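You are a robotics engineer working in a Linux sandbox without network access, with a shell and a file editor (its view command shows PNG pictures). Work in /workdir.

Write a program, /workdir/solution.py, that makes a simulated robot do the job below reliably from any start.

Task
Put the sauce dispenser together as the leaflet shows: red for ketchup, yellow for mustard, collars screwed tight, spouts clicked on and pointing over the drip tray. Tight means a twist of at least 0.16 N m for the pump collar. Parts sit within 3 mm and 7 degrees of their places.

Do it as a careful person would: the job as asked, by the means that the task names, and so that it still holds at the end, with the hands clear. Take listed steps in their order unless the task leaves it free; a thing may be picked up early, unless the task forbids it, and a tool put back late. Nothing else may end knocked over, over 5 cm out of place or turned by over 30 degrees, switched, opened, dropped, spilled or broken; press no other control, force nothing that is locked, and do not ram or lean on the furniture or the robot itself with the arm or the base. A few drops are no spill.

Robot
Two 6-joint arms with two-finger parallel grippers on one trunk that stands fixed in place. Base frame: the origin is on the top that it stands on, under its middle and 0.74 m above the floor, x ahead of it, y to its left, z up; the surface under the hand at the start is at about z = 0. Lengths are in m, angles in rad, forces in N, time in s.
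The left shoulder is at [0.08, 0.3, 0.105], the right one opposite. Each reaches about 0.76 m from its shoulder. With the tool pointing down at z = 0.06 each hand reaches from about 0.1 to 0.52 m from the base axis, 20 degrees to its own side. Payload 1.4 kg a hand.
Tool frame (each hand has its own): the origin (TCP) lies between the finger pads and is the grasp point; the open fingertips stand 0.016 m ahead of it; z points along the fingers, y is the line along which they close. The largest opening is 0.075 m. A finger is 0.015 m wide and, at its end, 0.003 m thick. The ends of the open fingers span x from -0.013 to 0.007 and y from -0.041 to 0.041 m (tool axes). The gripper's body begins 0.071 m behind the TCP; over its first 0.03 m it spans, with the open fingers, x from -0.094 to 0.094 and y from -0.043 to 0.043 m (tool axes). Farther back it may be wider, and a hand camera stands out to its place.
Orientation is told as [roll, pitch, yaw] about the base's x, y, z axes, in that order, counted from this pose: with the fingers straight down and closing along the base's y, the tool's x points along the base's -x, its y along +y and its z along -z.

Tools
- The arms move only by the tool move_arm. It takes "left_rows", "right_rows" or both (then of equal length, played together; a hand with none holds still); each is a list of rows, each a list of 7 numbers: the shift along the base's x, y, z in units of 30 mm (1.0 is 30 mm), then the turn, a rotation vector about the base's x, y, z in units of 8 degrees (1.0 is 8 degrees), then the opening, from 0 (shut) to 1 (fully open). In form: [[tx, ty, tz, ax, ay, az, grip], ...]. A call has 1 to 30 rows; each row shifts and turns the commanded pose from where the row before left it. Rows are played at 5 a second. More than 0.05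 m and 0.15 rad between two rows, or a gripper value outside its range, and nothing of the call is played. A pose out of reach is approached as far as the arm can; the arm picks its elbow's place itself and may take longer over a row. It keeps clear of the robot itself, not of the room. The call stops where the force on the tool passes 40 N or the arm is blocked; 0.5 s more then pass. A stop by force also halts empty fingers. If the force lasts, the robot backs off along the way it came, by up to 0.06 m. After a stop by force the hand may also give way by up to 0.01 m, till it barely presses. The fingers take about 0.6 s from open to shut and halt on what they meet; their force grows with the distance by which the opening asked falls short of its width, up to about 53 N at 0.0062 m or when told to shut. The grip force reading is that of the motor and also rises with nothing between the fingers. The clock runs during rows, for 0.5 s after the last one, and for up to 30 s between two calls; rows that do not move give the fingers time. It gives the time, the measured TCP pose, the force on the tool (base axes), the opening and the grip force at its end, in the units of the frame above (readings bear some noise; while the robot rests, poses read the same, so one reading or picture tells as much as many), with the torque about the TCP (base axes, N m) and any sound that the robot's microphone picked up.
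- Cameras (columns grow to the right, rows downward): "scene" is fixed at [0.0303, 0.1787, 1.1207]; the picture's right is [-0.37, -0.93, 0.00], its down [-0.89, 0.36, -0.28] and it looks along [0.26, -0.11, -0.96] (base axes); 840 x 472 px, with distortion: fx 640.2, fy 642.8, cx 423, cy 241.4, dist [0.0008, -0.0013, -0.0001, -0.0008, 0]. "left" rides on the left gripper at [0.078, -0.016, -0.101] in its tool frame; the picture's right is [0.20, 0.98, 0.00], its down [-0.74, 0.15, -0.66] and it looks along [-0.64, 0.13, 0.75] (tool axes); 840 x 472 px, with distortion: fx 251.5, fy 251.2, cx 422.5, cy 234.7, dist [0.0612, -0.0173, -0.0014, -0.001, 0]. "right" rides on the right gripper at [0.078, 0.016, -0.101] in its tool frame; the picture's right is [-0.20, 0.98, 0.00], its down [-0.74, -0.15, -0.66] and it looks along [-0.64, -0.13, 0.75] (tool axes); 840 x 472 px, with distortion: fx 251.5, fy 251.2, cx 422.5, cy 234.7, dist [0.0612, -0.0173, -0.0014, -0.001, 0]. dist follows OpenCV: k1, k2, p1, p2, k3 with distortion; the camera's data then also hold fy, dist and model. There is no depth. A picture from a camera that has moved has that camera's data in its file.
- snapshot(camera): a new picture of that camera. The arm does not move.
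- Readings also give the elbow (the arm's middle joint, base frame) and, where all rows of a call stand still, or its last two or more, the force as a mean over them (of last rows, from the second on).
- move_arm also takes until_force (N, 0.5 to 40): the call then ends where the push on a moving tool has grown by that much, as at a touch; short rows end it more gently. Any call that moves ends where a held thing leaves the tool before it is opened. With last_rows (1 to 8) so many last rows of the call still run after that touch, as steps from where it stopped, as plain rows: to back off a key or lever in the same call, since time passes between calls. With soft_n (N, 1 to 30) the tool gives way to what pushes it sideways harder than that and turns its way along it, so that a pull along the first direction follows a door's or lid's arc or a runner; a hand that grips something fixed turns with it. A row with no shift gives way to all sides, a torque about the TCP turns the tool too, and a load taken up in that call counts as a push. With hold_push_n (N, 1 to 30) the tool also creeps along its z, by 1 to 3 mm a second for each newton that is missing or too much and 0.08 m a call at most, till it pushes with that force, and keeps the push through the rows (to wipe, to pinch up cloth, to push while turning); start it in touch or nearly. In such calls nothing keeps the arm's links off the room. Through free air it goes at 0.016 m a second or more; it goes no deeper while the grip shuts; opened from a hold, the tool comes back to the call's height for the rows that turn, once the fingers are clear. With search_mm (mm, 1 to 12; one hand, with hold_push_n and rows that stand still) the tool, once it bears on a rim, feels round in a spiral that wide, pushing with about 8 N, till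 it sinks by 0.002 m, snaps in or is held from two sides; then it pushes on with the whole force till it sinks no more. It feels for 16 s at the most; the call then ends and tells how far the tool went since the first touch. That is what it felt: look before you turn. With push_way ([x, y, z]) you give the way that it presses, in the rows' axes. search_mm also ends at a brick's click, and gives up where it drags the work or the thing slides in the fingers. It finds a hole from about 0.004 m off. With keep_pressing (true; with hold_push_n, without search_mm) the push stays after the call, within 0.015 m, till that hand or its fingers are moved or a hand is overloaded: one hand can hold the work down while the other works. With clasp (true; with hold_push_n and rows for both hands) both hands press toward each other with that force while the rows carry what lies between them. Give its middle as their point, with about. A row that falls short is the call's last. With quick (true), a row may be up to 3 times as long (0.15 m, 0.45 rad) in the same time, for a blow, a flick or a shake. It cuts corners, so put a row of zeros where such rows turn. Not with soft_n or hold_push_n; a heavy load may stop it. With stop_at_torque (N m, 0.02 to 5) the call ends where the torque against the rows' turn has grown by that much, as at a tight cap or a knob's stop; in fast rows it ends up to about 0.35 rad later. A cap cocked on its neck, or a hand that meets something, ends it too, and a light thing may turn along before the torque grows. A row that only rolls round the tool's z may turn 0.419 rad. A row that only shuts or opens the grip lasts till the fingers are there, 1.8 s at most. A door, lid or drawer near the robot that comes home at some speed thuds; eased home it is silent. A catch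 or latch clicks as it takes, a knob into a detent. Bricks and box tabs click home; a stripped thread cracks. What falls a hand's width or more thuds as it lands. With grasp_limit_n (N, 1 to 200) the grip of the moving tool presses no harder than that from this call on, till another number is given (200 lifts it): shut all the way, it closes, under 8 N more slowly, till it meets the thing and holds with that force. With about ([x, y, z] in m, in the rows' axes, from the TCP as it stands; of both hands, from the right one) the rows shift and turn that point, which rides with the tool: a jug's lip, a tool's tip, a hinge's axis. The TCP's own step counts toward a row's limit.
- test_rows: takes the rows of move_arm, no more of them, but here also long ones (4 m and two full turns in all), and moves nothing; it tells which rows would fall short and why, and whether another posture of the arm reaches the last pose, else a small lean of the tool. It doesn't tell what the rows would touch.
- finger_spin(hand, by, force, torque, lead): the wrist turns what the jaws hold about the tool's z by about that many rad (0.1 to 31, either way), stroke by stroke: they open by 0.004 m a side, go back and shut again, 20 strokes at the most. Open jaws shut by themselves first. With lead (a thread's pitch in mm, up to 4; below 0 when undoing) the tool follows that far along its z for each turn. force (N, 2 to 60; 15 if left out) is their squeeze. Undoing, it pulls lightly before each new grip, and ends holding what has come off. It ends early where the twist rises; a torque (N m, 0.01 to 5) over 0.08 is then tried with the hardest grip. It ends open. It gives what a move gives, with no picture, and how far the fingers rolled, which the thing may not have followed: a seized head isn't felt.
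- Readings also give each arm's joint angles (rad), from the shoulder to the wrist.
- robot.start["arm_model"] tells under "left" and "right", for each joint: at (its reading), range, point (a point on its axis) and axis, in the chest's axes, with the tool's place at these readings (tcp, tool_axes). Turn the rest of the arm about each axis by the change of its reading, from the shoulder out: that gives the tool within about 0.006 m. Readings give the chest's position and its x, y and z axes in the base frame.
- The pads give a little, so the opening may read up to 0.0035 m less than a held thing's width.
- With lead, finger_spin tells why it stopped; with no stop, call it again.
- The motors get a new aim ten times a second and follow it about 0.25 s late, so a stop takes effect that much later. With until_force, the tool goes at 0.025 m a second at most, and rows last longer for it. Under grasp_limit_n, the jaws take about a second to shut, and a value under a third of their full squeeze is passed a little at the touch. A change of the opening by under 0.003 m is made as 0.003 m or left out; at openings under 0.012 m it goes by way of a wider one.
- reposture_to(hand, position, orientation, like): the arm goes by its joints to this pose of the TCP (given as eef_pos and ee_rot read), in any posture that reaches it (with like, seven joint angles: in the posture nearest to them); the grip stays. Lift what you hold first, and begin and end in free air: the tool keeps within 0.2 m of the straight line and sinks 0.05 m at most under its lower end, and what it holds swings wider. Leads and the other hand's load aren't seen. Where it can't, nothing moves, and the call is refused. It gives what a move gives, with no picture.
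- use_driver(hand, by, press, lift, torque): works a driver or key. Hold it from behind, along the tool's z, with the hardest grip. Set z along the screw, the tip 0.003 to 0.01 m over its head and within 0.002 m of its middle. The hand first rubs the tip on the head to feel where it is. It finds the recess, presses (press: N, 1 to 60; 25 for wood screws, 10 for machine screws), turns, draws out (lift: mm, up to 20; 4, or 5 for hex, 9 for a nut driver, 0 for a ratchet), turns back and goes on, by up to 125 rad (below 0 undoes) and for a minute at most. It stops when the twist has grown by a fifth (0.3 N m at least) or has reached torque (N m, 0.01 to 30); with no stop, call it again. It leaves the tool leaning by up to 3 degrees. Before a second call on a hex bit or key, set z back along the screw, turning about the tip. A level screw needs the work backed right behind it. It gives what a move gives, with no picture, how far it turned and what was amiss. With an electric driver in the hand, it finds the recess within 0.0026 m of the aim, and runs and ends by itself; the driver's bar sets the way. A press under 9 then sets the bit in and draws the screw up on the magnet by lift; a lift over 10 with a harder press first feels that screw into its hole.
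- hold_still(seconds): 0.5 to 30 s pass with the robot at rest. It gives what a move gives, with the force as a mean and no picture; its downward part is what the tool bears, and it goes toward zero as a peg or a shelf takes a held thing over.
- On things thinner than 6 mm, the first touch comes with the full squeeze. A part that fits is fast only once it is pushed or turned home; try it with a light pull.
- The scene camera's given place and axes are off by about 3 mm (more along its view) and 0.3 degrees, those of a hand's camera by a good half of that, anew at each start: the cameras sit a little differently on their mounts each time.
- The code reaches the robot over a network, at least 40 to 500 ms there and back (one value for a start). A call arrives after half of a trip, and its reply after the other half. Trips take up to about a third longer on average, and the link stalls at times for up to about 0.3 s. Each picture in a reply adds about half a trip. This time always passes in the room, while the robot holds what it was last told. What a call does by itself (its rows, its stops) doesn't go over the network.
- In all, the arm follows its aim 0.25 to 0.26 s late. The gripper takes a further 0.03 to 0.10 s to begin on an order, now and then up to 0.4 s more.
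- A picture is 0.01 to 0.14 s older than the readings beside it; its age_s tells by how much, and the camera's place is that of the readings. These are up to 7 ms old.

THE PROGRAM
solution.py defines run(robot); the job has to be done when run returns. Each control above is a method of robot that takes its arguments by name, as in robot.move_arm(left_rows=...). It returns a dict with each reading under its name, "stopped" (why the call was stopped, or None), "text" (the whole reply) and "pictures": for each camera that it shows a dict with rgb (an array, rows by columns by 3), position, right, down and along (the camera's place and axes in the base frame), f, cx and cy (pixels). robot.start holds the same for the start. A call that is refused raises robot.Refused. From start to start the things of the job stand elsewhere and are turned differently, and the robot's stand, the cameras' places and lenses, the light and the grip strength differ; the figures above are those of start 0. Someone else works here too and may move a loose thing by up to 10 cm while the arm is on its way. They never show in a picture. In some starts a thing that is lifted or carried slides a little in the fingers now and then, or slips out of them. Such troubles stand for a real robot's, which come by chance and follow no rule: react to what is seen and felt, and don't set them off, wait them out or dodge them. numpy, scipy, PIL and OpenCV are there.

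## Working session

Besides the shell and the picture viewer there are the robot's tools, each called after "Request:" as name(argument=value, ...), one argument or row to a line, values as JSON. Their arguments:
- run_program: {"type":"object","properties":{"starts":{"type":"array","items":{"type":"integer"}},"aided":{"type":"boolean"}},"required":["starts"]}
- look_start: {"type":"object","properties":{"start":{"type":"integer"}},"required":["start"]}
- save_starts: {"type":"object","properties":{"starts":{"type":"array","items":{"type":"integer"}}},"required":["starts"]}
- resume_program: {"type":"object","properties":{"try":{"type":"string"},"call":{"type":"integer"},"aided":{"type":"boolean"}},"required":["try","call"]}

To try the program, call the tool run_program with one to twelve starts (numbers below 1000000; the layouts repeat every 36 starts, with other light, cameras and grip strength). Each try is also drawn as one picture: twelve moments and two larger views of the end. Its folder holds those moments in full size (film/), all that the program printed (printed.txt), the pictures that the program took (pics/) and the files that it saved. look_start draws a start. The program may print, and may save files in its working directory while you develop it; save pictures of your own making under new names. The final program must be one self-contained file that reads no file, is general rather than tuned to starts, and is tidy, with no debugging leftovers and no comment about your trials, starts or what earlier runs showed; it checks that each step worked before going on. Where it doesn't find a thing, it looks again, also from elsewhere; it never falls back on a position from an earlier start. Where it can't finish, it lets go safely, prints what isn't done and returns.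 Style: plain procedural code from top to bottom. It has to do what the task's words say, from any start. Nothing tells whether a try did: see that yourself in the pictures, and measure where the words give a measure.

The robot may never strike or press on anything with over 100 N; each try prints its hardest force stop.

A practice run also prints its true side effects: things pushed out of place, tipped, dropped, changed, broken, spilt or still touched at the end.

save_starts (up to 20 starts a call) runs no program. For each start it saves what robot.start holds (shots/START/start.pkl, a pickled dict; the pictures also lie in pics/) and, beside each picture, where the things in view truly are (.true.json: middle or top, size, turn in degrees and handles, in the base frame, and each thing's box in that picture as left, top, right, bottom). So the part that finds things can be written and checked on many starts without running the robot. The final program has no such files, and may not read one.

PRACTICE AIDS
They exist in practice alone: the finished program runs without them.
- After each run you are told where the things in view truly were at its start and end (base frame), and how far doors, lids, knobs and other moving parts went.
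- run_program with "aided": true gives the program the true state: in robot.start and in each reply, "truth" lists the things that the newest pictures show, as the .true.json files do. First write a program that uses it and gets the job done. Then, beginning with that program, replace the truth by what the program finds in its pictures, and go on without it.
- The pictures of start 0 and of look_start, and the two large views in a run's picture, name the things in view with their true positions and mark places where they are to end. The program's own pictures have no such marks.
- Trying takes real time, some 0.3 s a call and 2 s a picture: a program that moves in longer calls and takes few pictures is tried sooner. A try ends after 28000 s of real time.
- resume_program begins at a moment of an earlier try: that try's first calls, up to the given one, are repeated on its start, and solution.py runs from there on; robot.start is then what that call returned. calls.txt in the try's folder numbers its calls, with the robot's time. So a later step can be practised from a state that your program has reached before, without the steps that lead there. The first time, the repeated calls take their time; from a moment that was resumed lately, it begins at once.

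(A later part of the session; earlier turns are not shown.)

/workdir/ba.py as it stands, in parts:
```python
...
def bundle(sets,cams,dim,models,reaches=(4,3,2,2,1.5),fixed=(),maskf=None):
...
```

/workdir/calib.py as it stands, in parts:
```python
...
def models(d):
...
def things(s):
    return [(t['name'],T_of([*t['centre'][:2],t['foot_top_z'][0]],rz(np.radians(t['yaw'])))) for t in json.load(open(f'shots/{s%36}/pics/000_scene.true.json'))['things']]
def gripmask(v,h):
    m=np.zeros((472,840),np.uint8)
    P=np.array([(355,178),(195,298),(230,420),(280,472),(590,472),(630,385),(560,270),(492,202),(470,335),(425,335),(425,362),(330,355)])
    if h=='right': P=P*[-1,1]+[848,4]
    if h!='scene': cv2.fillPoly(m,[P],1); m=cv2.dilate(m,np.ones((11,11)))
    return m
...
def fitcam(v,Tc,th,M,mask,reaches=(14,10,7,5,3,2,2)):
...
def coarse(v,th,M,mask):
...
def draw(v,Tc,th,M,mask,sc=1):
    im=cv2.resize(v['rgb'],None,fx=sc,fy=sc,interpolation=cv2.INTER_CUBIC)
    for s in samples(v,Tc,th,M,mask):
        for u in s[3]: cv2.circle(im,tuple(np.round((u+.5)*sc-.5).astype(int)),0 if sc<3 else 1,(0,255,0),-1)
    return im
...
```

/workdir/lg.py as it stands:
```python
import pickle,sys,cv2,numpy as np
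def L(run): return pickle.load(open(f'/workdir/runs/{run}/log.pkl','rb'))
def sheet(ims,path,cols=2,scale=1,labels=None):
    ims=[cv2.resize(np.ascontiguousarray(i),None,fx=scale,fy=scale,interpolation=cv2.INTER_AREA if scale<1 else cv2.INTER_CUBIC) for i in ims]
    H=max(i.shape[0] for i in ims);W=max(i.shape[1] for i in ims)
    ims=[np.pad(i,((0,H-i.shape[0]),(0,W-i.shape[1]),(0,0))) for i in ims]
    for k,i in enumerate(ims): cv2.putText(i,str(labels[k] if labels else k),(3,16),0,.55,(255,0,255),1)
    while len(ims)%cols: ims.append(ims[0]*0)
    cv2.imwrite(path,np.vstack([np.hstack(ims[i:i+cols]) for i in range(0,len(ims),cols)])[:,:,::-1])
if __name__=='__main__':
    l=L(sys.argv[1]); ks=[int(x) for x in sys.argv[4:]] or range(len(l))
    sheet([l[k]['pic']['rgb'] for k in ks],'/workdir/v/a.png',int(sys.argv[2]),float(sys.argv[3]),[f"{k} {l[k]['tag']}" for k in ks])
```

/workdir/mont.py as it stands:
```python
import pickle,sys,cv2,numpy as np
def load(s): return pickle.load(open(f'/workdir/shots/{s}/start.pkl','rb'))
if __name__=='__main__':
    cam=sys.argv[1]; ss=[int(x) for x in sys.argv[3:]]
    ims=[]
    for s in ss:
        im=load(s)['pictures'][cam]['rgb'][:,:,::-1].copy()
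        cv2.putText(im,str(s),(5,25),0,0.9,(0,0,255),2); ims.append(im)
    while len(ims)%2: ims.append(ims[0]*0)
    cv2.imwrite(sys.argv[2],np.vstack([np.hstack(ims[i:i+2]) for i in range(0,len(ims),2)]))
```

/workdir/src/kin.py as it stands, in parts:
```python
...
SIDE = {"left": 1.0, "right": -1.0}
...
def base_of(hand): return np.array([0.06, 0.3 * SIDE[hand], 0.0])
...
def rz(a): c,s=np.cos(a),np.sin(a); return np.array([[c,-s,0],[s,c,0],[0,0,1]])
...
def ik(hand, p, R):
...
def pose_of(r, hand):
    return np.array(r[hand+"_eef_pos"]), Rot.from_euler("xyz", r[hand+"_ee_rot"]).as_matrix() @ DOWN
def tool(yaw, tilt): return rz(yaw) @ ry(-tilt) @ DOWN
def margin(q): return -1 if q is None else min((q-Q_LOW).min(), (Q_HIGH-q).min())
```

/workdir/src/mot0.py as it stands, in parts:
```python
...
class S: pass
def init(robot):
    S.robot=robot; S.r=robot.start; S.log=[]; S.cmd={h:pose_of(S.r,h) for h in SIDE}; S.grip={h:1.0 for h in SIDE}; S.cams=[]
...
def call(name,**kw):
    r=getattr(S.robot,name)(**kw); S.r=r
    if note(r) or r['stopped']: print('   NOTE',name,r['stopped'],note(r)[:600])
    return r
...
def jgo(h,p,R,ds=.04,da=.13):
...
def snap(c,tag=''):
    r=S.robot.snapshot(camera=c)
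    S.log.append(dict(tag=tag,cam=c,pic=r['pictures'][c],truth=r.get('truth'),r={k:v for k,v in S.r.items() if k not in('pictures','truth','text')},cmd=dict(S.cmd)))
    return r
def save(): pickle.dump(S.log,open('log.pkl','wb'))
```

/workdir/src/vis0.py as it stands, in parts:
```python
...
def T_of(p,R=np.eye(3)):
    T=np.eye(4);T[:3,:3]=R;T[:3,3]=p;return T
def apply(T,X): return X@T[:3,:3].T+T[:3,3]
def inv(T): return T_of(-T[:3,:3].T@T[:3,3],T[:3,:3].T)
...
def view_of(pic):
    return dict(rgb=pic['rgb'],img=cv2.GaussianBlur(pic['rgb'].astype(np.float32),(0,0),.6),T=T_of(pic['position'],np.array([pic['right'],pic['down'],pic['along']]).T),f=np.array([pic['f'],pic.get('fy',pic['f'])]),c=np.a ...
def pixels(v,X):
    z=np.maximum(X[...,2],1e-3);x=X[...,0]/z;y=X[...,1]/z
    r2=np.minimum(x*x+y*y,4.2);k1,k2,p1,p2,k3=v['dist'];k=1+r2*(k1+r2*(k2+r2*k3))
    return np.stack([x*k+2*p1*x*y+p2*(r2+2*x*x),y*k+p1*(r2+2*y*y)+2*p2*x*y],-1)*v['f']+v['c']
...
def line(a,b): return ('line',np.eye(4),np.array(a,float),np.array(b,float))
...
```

```bash
cd /workdir; cat > exp.py <<'E'
import sys
def run(robot):
    sys.stdout=open('dbg.txt','w')
    init(robot)
    for h in SIDE:
        jgo(h,base_of(h)+[.25,0,.2],tool(0,.4))
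    bR=base_of('right'); bL=base_of('left')
    jgo('right',bR+rz(1.45)@[.30,0,.17],tool(1.45,.7))
    for rl in (0,1.57,-1.57,.8):
        jgo('left',bL+rz(-.9)@[.2,0,.17],tool(-.9,.2)@rz(rl)); snap('right','side'); snap('scene','sc')
    jgo('right',bR+[.25,0,.2],tool(0,.4))
    jgo('left',bL+rz(-.1)@[.12,0,.13],tool(-.1,.3))
    for g in (1,.75,.5,.25,0):
        S.grip['left']=S.grip['right']=g; call('move_arm',left_rows=[[0]*6+[g]]*5,right_rows=[[0]*6+[g]]*5); snap('left',f'g{g}'); snap('right',f'g{g}')
    S.grip['left']=S.grip['right']=1
    for h,pts in (('left',[(.39,.09,.17,.3,0),(.39,.09,.15,.6,0),(.40,.11,.16,.3,1.2),(.40,.08,.15,.4,-1.2),(.33,.06,.14,.1,0),(.3,.08,.14,.1,-.9),(.43,.23,.15,.3,0),(.32,.42,.09,.2,0),(.33,.42,.08,.5,0),(.47,.42,.1,.3,0),(.28,.24,.09,.4,0),(.28,.24,.08,.2,1.2),(.56,.33,.12,.5,0)]),('right',[(.38,-.03,.17,.3,0),(.38,-.03,.15,.6,0),(.38,-.03,.15,.3,-1),(.3,-.02,.14,.1,0),(.3,-.16,.13,.5,0),(.45,-.14,.12,.5,0),(.34,-.3,.08,.5,0),(.38,-.23,.07,.3,0),(.2,0,.07,.4,0),(.55,-.05,.13,.8,0)])):
        b=base_of(h)
        for x,y,z,t,rl in pts:
            az=np.arctan2(y-b[1],x-b[0]); R=tool(az,t)@rz(rl)
            if margin(ik(h,np.array([x,y,z]),R))<.02: print('skip',x,y,z); continue
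            p,Rc=S.cmd[h]; a0=np.arctan2(p[1]-b[1],p[0]-b[0])
            jgo(h,b+rz(a0)@[min(.42,np.hypot(*(p-b)[:2])),0,.21],tool(a0,.5))
            jgo(h,b+rz(az)@[min(.42,np.hypot(x-b[0],y-b[1])),0,.21],tool(az,.5))
            jgo(h,[x,y,z],R); snap(h,'close')
        jgo(h,b+rz(az)@[.4,0,.22],tool(az,.5));jgo(h,b+[.2,0,.2],tool(0,.4))
    save()
E
cat src/kin.py src/mot0.py exp.py > solution.py
```

```text
(no output)
```

Request:
run_program(
  starts=[4],
)

```text
start 4: the program ran to its end; ended at 162 s after 128 calls; force stops 0; side effects: none; picture: runs/006_start4/film.png
truly, at the start (base frame, m): sauce dispenser middle [0.359, 0.026, 0.052], turned -93.0 degrees; drip tray middle [0.475, 0.422, 0.011], turned -91.0 degrees; pump barrel middle [0.441, 0.235, 0.049], turned -127.0 degrees; valve ball middle [0.373, -0.232, 0.01], turned -28.0 degrees; pump spring middle [0.549, 0.047, 0.02], turned -149.0 degrees; pump plunger middle [0.45, -0.137, 0.04], turned 153.0 degrees; pump barrel middle [0.299, -0.163, 0.049], turned 106.0 degrees; valve ball middle [0.566, -0.321, 0.01], turned 70.0 degrees; pump spring middle [0.554, -0.049, 0.02], turned 123.0 degrees; pump plunger middle [0.572, 0.335, 0.04], turned -34.0 degrees; pump collar middle [0.308, 0.418, 0.02], turned -39.0 degrees; pump spout middle [0.27, 0.228, 0.015], turned -89.0 degrees; pump collar middle [0.336, -0.305, 0.02], turned 110.0 degrees; pump spout middle [0.193, 0.017, 0.015], turned 180.0 degrees; ball rest middle [0.48, -0.26, 0.007], turned -90.0 degrees; leaflet middle [0.705, 0.012, 0.133], turned -90.0 degrees
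truly, at the end (base frame, m): sauce dispenser middle [0.359, 0.026, 0.052], turned -93.0 degrees; drip tray middle [0.475, 0.422, 0.011], turned -91.0 degrees; pump barrel middle [0.441, 0.235, 0.049], turned -127.0 degrees; valve ball middle [0.373, -0.232, 0.01], turned -28.0 degrees; pump spring middle [0.549, 0.047, 0.02], turned -149.0 degrees; pump plunger middle [0.45, -0.137, 0.04], turned 153.0 degrees; pump barrel middle [0.299, -0.163, 0.049], turned 106.0 degrees; valve ball middle [0.566, -0.321, 0.01], turned 70.0 degrees; pump spring middle [0.554, -0.049, 0.02], turned 123.0 degrees; pump plunger middle [0.572, 0.335, 0.04], turned -34.0 degrees; pump collar middle [0.308, 0.418, 0.02], turned -39.0 degrees; pump spout middle [0.27, 0.228, 0.015], turned -89.0 degrees; pump collar middle [0.336, -0.305, 0.02], turned 110.0 degrees; pump spout middle [0.193, 0.017, 0.015], turned 180.0 degrees; ball rest middle [0.48, -0.26, 0.007], turned -90.0 degrees
```

```bash
cd /workdir; cat runs/006_start4/dbg.txt; python3 lg.py 006_start4 2 1 0 2 4 6 12 16
```

```text
(no output)
```

View /workdir/v/a.png

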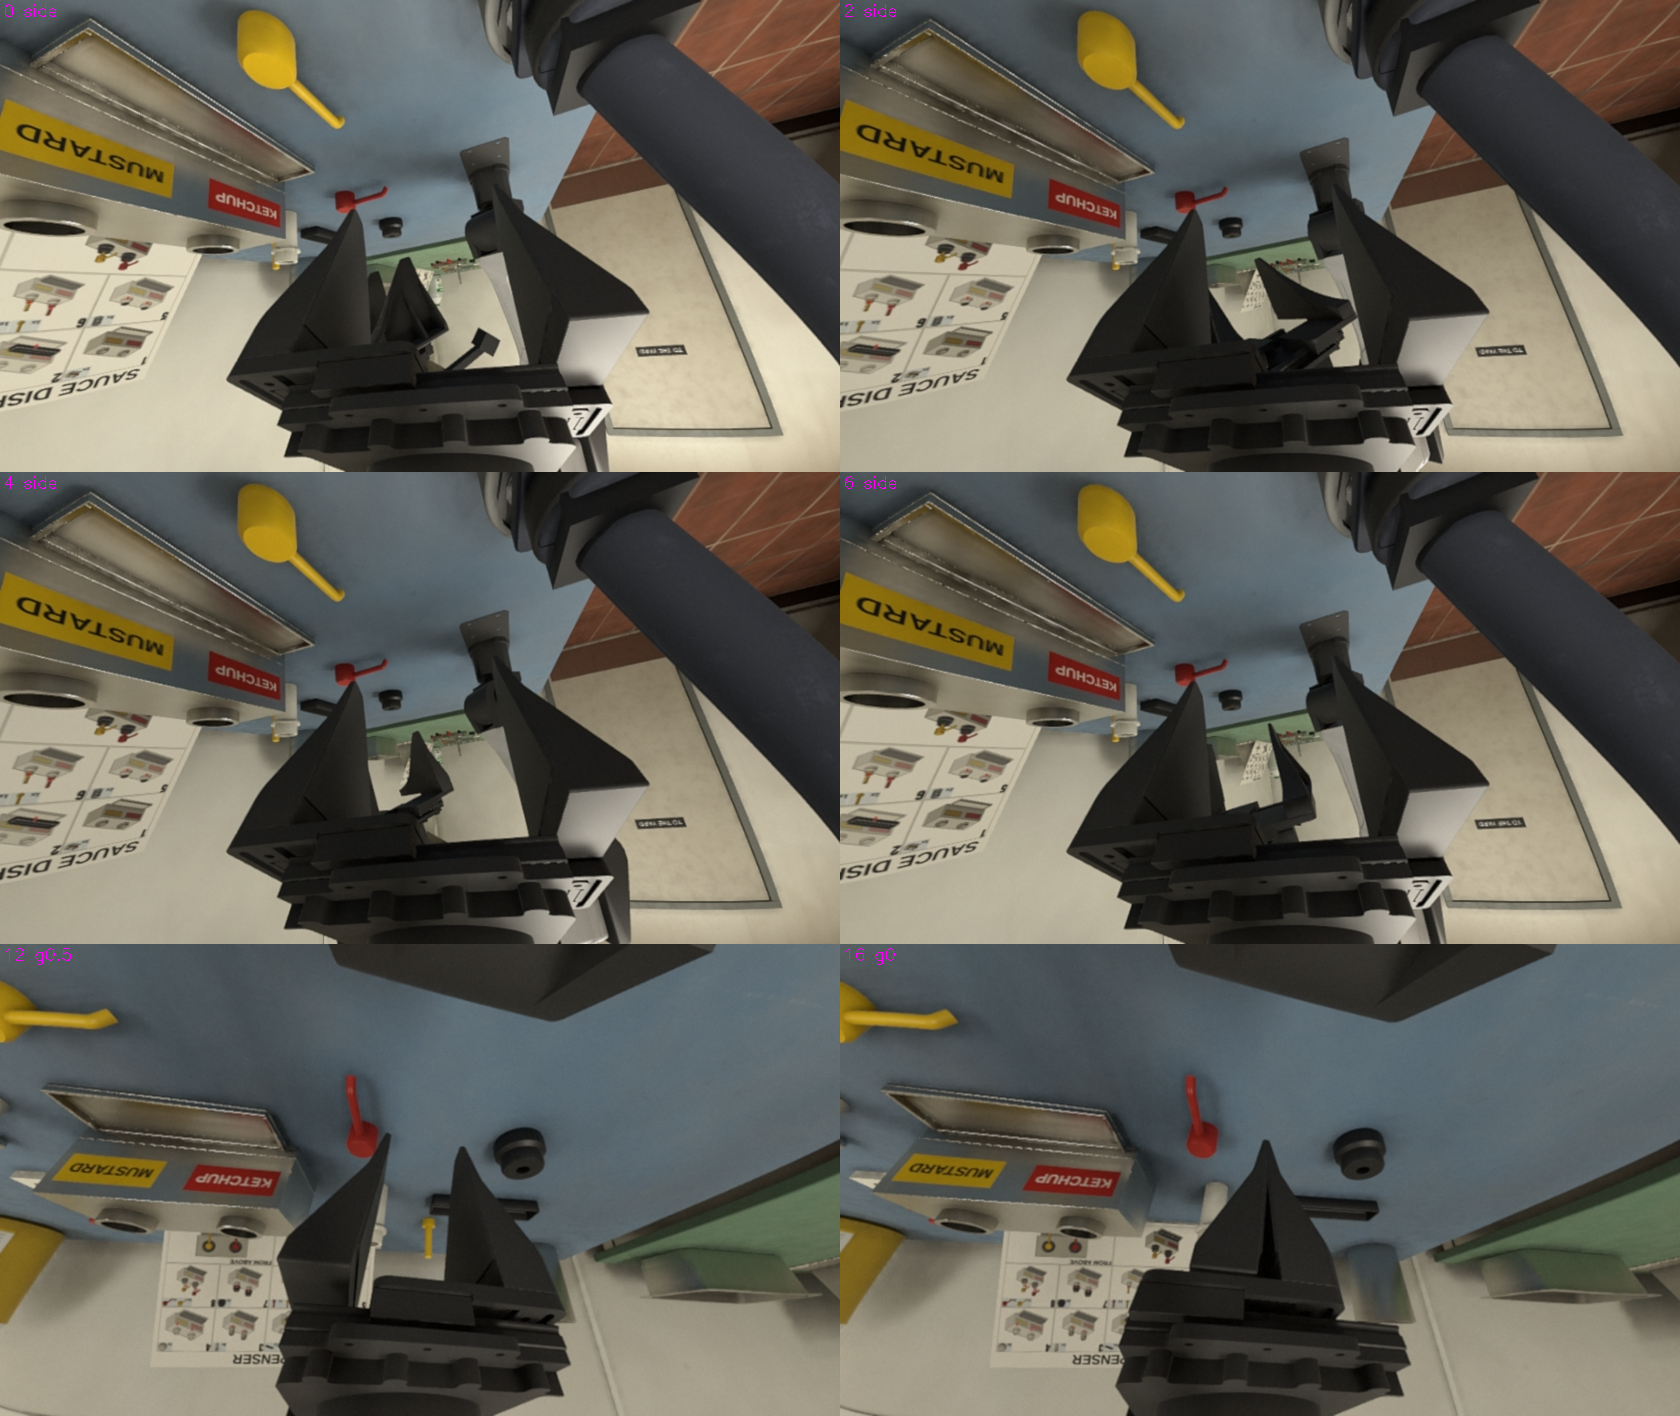

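```bash
cd /workdir; cat > t.py <<'E'
from calib import *
from mont import load
l=L('006_start4');ims=[]
def crop(pic,T,w=130,sc=3):
    v=view_of(pic);im=cv2.resize(np.clip(255*(v['rgb']/255.)**.6,0,255).astype(np.uint8),None,fx=sc,fy=sc,interpolation=cv2.INTER_CUBIC)
    P=lambda X:tuple(((pixels(v,apply(inv(v['T'])@T,np.array(X,float)))+.5)*sc).astype(int))
    cv2.line(im,P([0,0,.016]),P([0,0,-.1]),(255,0,0));cv2.line(im,P([-.0445,0,-.07]),P([-.0445,0,-.166]),(0,255,0));cv2.line(im,P([0,-.04,0]),P([0,.04,0]),(255,255,0));cv2.line(im,P([-.094,0,-.071]),P([.094,0,-.071]),(0,255,255))
    c=P([-.01,0,-.08]);im=np.pad(im,((400,400),(400,400),(0,0)));return im[c[1]+400-w*sc//2:c[1]+400+w*sc//2,c[0]+400-w*sc//2:c[0]+400+w*sc//2]
for k in(1,3,5,7): ims.append(crop(l[k]['pic'],T_of(*pose_of(l[k]['r'],'left')),200,2))
for s,h in((7,'right'),(3,'left'),(4,'right'),(15,'left')):
    d=load(s);ims.append(crop(d['pictures']['scene'],T_of(*pose_of(d,h)),200,2))
sheet(ims,'v/b.png',4)
E
python3 t.py; python3 lg.py 006_start4 2 1 18 19 20 22 26 35
```

```text
(no output)
```

View /workdir/v/b.png

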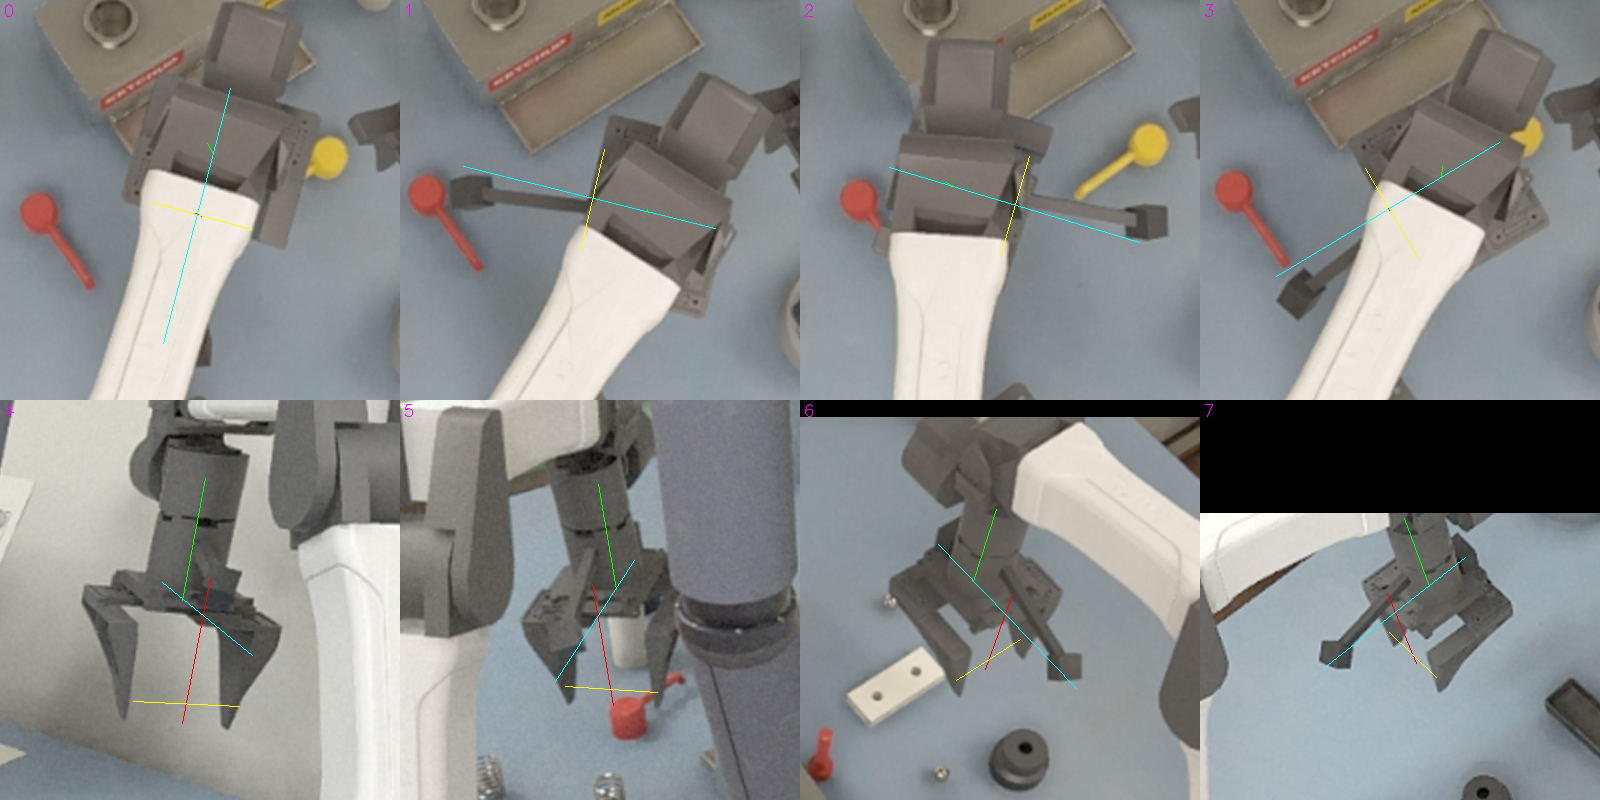

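View /workdir/v/a.png

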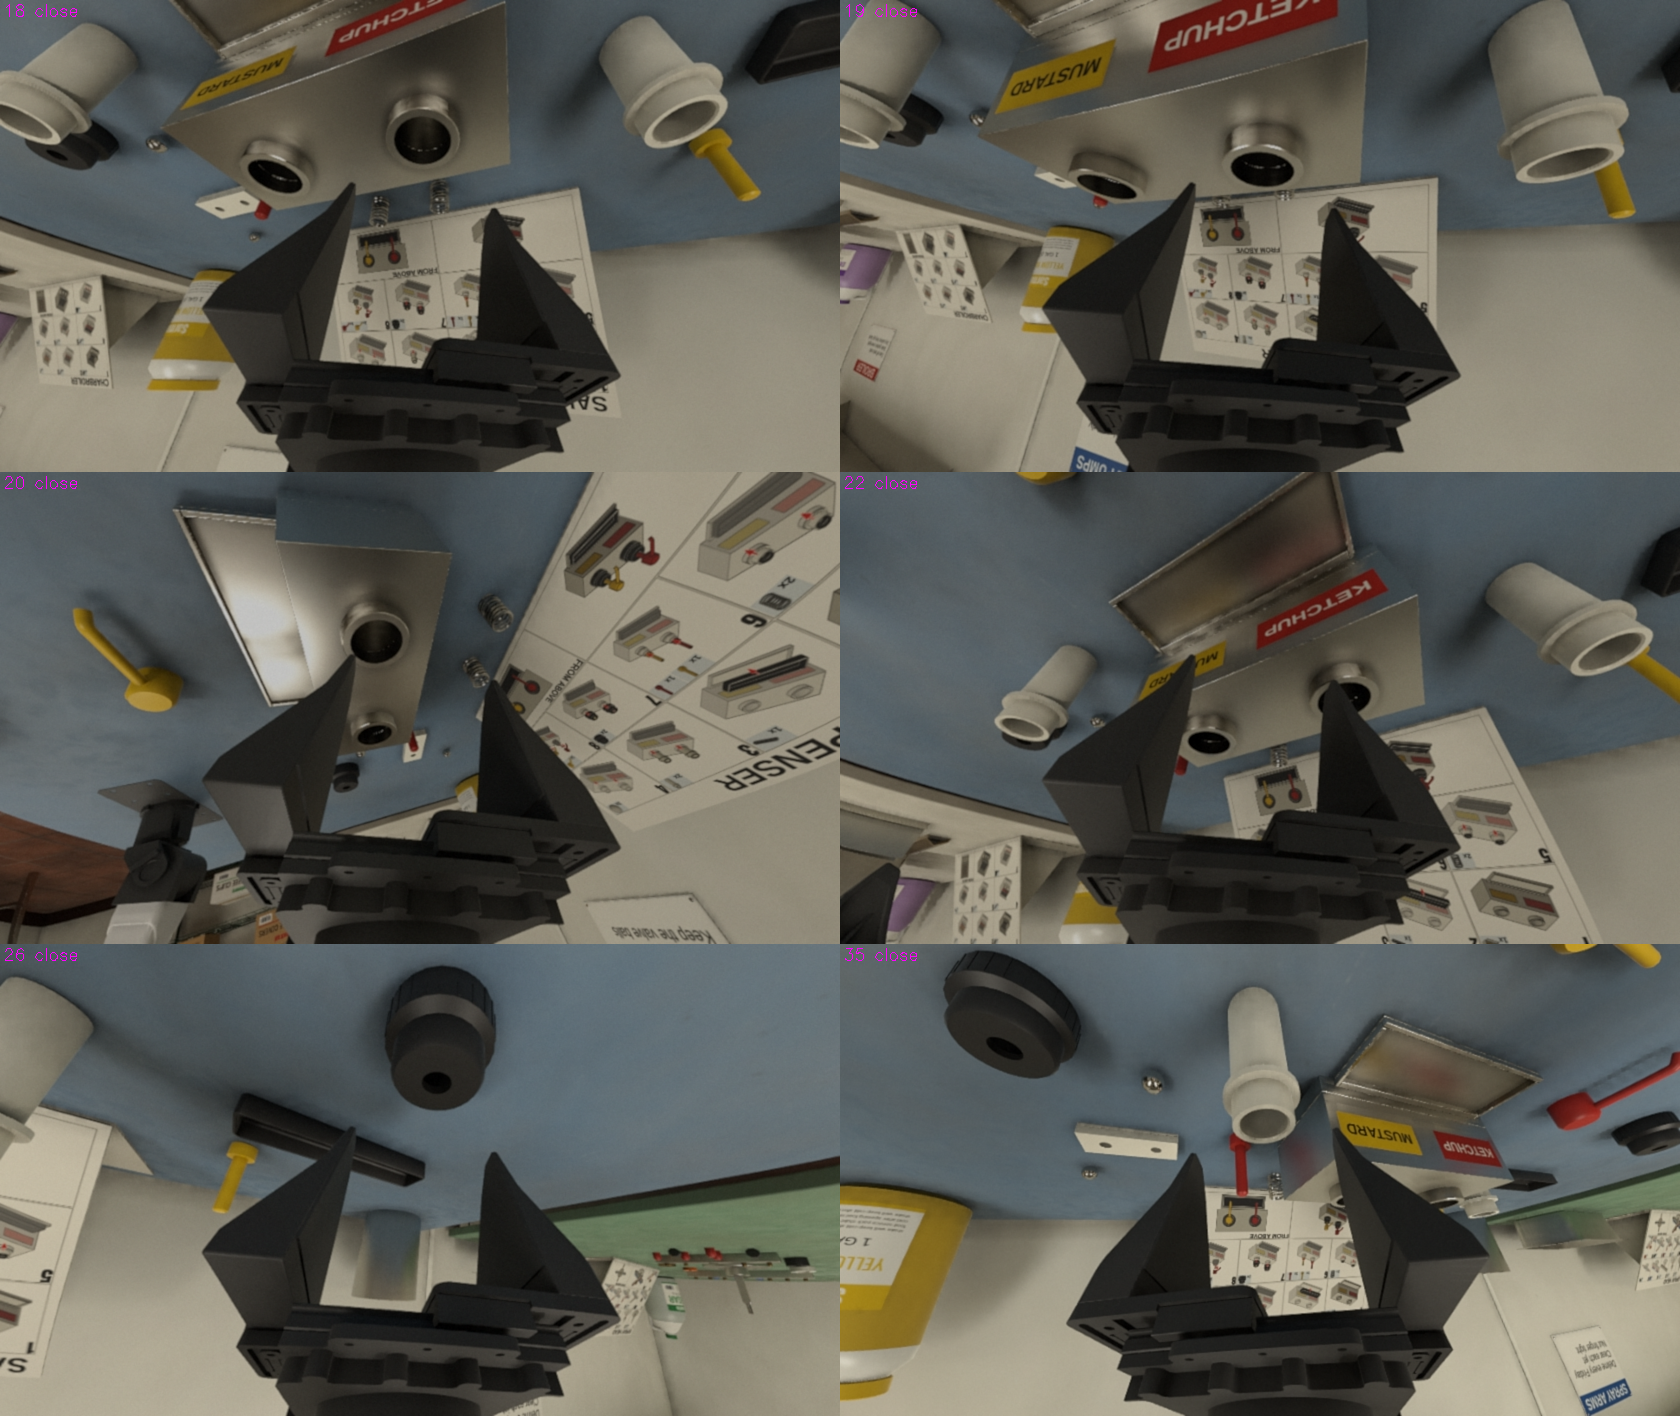

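```bash
cd /workdir; cat > t.py <<'E'
from calib import *
l=L('006_start4');ims=[]
for k in (8,12,9,13):
    im=np.clip(255*(l[k]['pic']['rgb']/255.)**.5,0,255).astype(np.uint8)[160:472,190:660]
    im=cv2.resize(im,None,fx=2,fy=2,interpolation=cv2.INTER_CUBIC)
    for x in range(200,660,50): cv2.putText(im,str(x),((x-190)*2-12,620),0,.4,(255,0,0));cv2.line(im,((x-190)*2,598),((x-190)*2,608),(255,0,0))
    ims.append(im); print(l[k]['r'][l[k]['cam']+'_opening'], (inv(T_of(*pose_of(l[k]['r'],l[k]['cam'])))@view_of(l[k]['pic'])['T']).round(4)[:3].tolist())
sheet(ims,'v/a.png',2)
E
python3 t.py
```

```text
0.075 [[0.2049, -0.7376, -0.6435, 0.078], [0.9788, 0.1535, 0.1356, -0.0156], [-0.0012, -0.6576, 0.7534, -0.1009]]
0.038 [[0.203, -0.7384, -0.643, 0.078], [0.9792, 0.1532, 0.1332, -0.0154], [0.0002, -0.6567, 0.7541, -0.101]]
0.075 [[-0.2011, -0.7389, -0.6431, 0.0778], [0.9796, -0.1523, -0.1314, 0.0156], [-0.0008, -0.6564, 0.7545, -0.1014]]
0.038 [[-0.2018, -0.7395, -0.6422, 0.0777], [0.9795, -0.1527, -0.1319, 0.0157], [-0.0006, -0.6557, 0.7551, -0.1013]]
```

View /workdir/v/a.png

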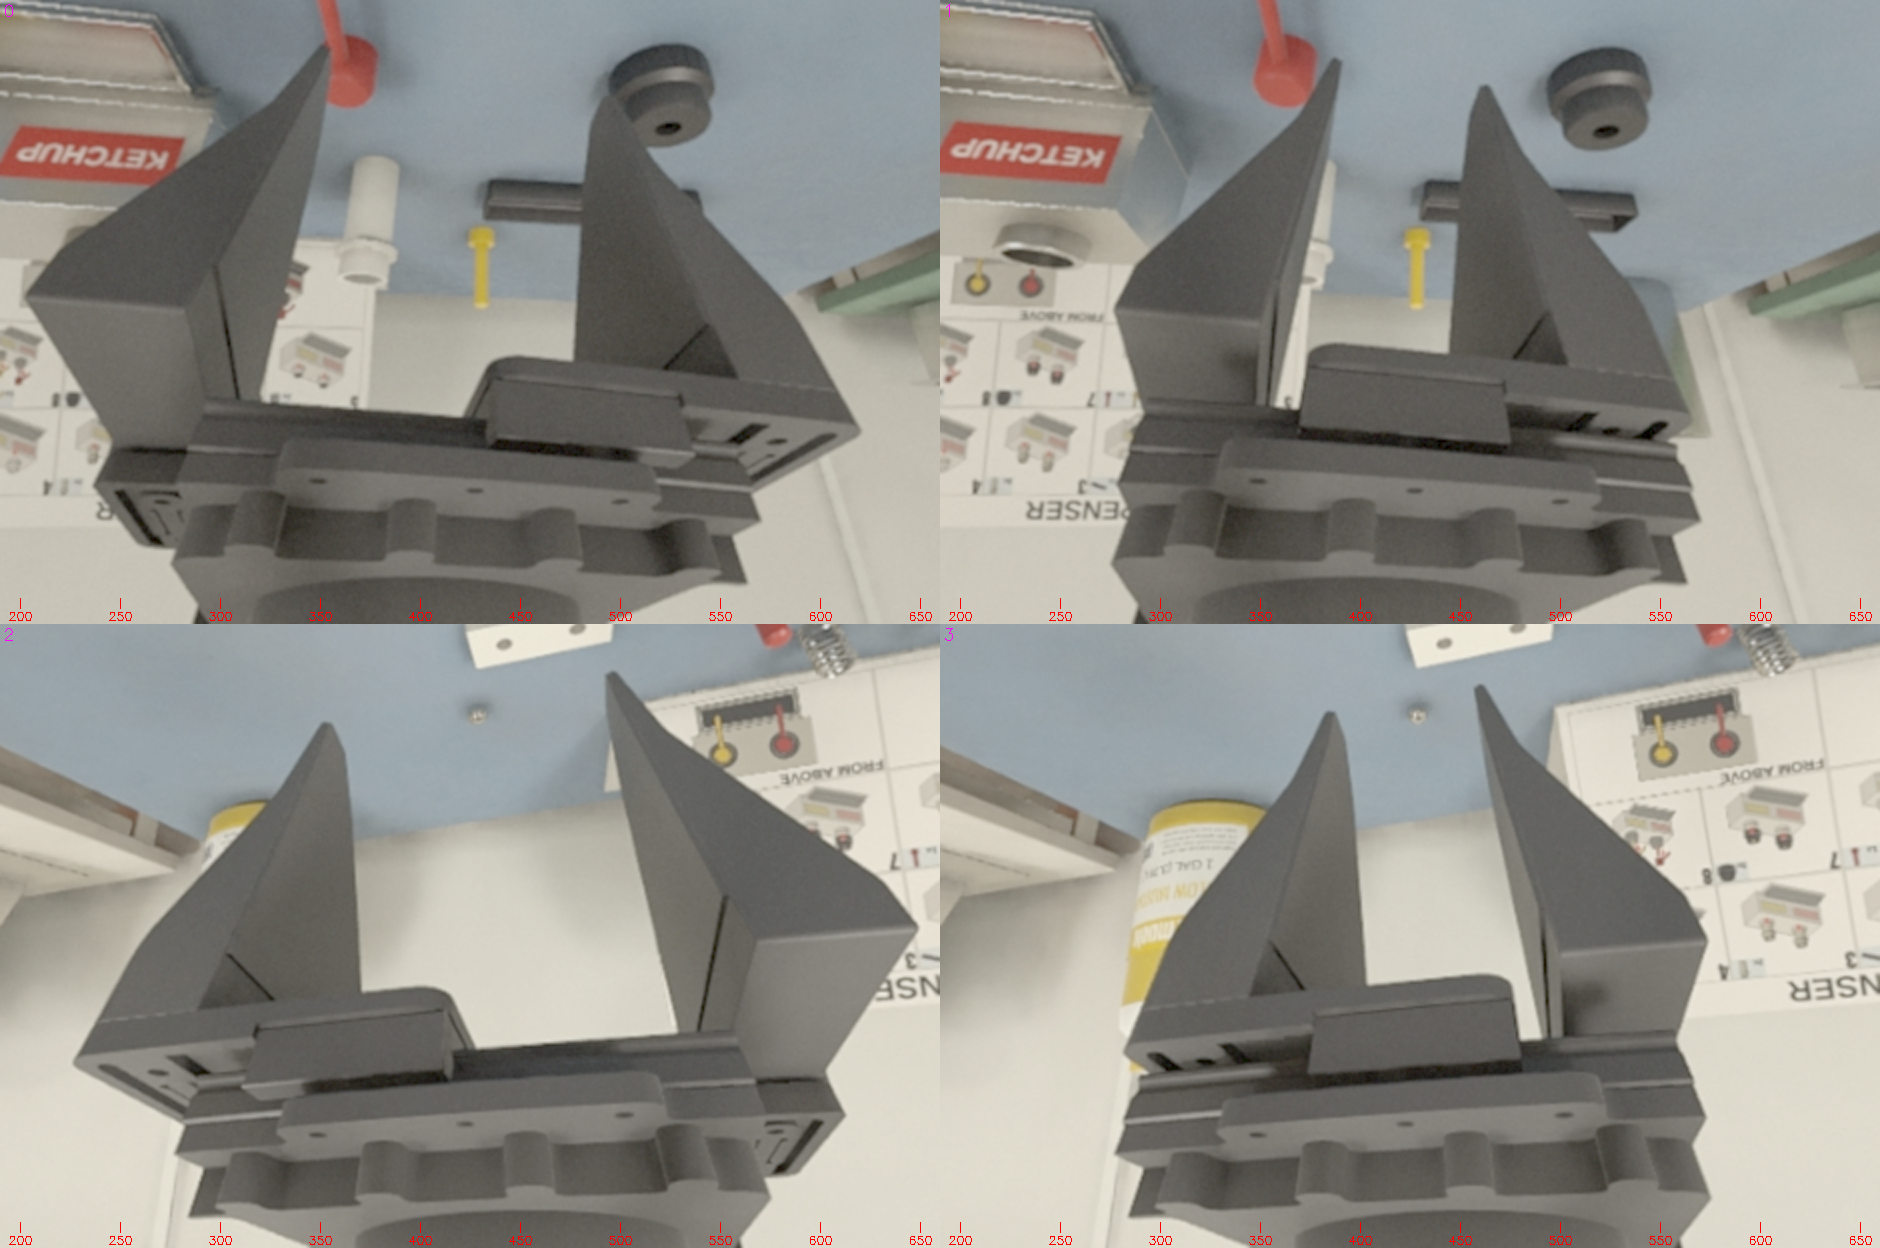

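```bash
cd /workdir; cat > t.py <<'E'
from calib import *
from scipy.optimize import least_squares
l=L('006_start4');ks=(8,12,9,13);vs=[view_of(l[k]['pic']) for k in ks];Ms=[inv(v['T'])@T_of(*pose_of(l[k]['r'],l[k]['cam'])) for v,k in zip(vs,ks)]
pts={'A tip':(-1,[(327,45),(1336,60),(612,673),(1480,686)]),'A outer':(-1,[(27,295),(1116,310),(917,929),(1706,941)]),'A kink2':(-1,[(57,252),(1134,270),(886,885),(1688,901)]),'A concave':(-1,[(270,103),(1300,118),(668,732),(1517,745)]),'A inner':(-1,[(184,307),(1262,320),(757,937),(1561,952)]),
'B tip':(1,[(610,98),(1485,87),(326,723),(1330,712)]),'B inkink':(1,[(592,128),(1470,115),(345,753),(1346,742)]),'B outer':(1,[(860,430),(1691,413),(75,1063),(1124,1052)]),'B kink':(1,[(797,322),(1638,303),(140,945),(1175,932)]),'B carr':(1,[(490,360),(1310,347),(447,990),(1508,977)]),'rail':(0,[(761,520),(1700,520),(176,1153),(1115,1153)]),'rail2':(0,[(747,582),(1687,582),(190,1215),(1130,1215)]),'plate':(0,[(172,565),(1112,565),(770,1197),(1710,1197)])}
for n,(sg,P) in pts.items():
    uv=[np.array([190+(p[0]%940)/2-.25,160+(p[1]%624)/2-.25]) for p in P]
    def res(x):
        return np.concatenate([pixels(vs[i],apply(Ms[i],(x+[0,sg*(.0375,.019)[i%2],0])*[1,(1,-1)[i//2],1]))-uv[i] for i in range(4)])
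    s=least_squares(res,np.array([0,0,-.03]));print(n,(s.x*1000).round(1),s.fun.std().round(1))
E
python3 t.py; cat > ba2.py <<'E'
from ba import *
dim,sets,old=pickle.load(open('cal2.pkl','rb'))
dim.update(n_r=.025,n_in=.019,n_h=.104,d_h=.09,s_h=.027)
M=models(dim);cams=[];sets={4:things(4),21:things(21)}
for k,e in enumerate(L('006_start4')):
    if e['tag']!='close' and k not in(0,8,9): continue
    v=view_of(e['pic']);mask=gripmask(v,e['cam'])
    Tc,q=max((fitcam(v,T,sets[4],M,mask) for T in coarse(v,sets[4],M,mask)),key=lambda x:x[1])
    if q>.35: cams.append(dict(v=v,T=Tc,mask=mask,set=4,run='006_start4',k=k,e=e))
    else: print('bad',k,q)
for c in old:
    if c['run']!='005_start40' and c['q']>.62:
        e=L(c['run'])[c['k']];v=view_of(e['pic']);cams.append(dict(v=v,T=c['T'],mask=gripmask(v,e['cam']),set=int(c['run'].split('start')[1]),run=c['run'],k=c['k'],e=e))
dim=bundle(sets,cams,dim,models,(5,4,4,3,3,3,2,2,2,2,1.5,1.5,1.5),fixed=('b_h','p_H','c_H','n_h','t_h','r_h')) if not dim.update(b_h=.097,p_H=.08,c_H=.04,t_h=.022,r_h=.014) else 0
pickle.dump((dim,sets,[dict(T=c['T'],T0=c['v']['T'],q=c['q'],run=c['run'],k=c['k'],cam=c['e']['cam'],r=c['e']['r'],cmd=c['e']['cmd']) for c in cams]),open('cal3.pkl','wb'))
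E
time python3 ba2.py; cat > t.py <<'E'
from calib import *
dim,sets,cams=pickle.load(open('cal3.pkl','rb'));M=models(dim);l=L('006_start4');ims=[]
for k,x,y,w in((18,423,135,130),(18,662,95,160),(20,240,110,220),(26,440,95,160),(20,125,190,150),(35,420,120,180),(19,715,120,220),(26,300,200,170)):
    c=[c for c in cams if c['run']=='006_start4' and c['k']==k][0];v=view_of(l[k]['pic']);v['rgb']=np.clip(255*(v['rgb']/255.)**.7,0,255).astype(np.uint8)
    im=np.pad(draw(v,c['T'],sets[4],M,gripmask(v,c['cam']),3),((300,300),(300,300),(0,0)))
    ims.append(cv2.resize(im[300+3*y-3*w//2:300+3*y+3*w//2,300+3*x-3*w//2:300+3*x+3*w//2],(460,460)))
sheet(ims,'v/a.png',4)
E
python3 t.py
```

```text
A tip [ 4.  -1.3 17.8] 1.3
A outer [  5.3 -24.4 -61.4] 3.1
A kink2 [  4.9 -24.9 -54.2] 2.9
A concave [  8.   -6.1 -14.8] 1.5
A inner [  6.9  -4.3 -61.8] 2.6
B tip [ 6.8  1.5 13. ] 0.9
B inkink [-3.6  0.1 12.7] 1.2
B outer [  4.6  25.1 -68.6] 2.7
B kink [  8.3  21.  -51.8] 1.5
B carr [  3.9 -34.4 -63.6] 1.9
rail [-34914805.9  26065544.8   9261221.9] 1.7
rail2 [-31494258.8  21355984.5   5612024. ] 1.7
plate [-45197173.2 -10144308.5   7597732.3] 2.3
5 0.511
4 0.579
4 0.589
3 0.608
3 0.617
3 0.624
2 0.634
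2 0.633
2 0.634
2 0.635
1.5 0.636
1.5 0.634
1.5 0.634
{'b_r': 18.1, 'b_fr': 23.0, 'b_f0': 75.1, 'b_f1': 79.1, 'b_tr': 18.1, 'b_in': 14.0, 'b_h': 97.0, 'p_r': 13.0, 'p_h': 15.7, 'p_rr': 6.6, 'p_H': 80.0, 'c_r': 28.9, 'c_h': 18.7, 'c_h2': 22.9, 'c_r2': 23.7, 'c_H': 40.0, 'c_in': 7.3, 's_r': 16.8, 's_h': 26.3, 's_tr': 4.2, 's_tz': 19.5, 's_l': 72.9, 's_e': 80.9, 's_ez': 9.3, 'd_x': 115.0, 'd_y0': -27.0, 'd_y1': 81.7, 'd_h': 89.9, 'n_x': 60.1, 'n_y': 31.8, 'n_r': 23.9, 'n_in': 18.3, 'n_h': 104.0, 'h_x': 98.9, 'h_y': -79.9, 'h_h': 8.0, 't_x': 93.0, 't_y': 21.4, 't_h': 22.0, 'r_x': 50.0, 'r_y': 19.7, 'r_h': 14.0, 'l_x0': 8.8, 'l_x1': 101.8, 'l_z0': 50.2, 'l_z1': 82.2}
real	1m32.226s
user	1m30.904s
sys	0m0.705s
```

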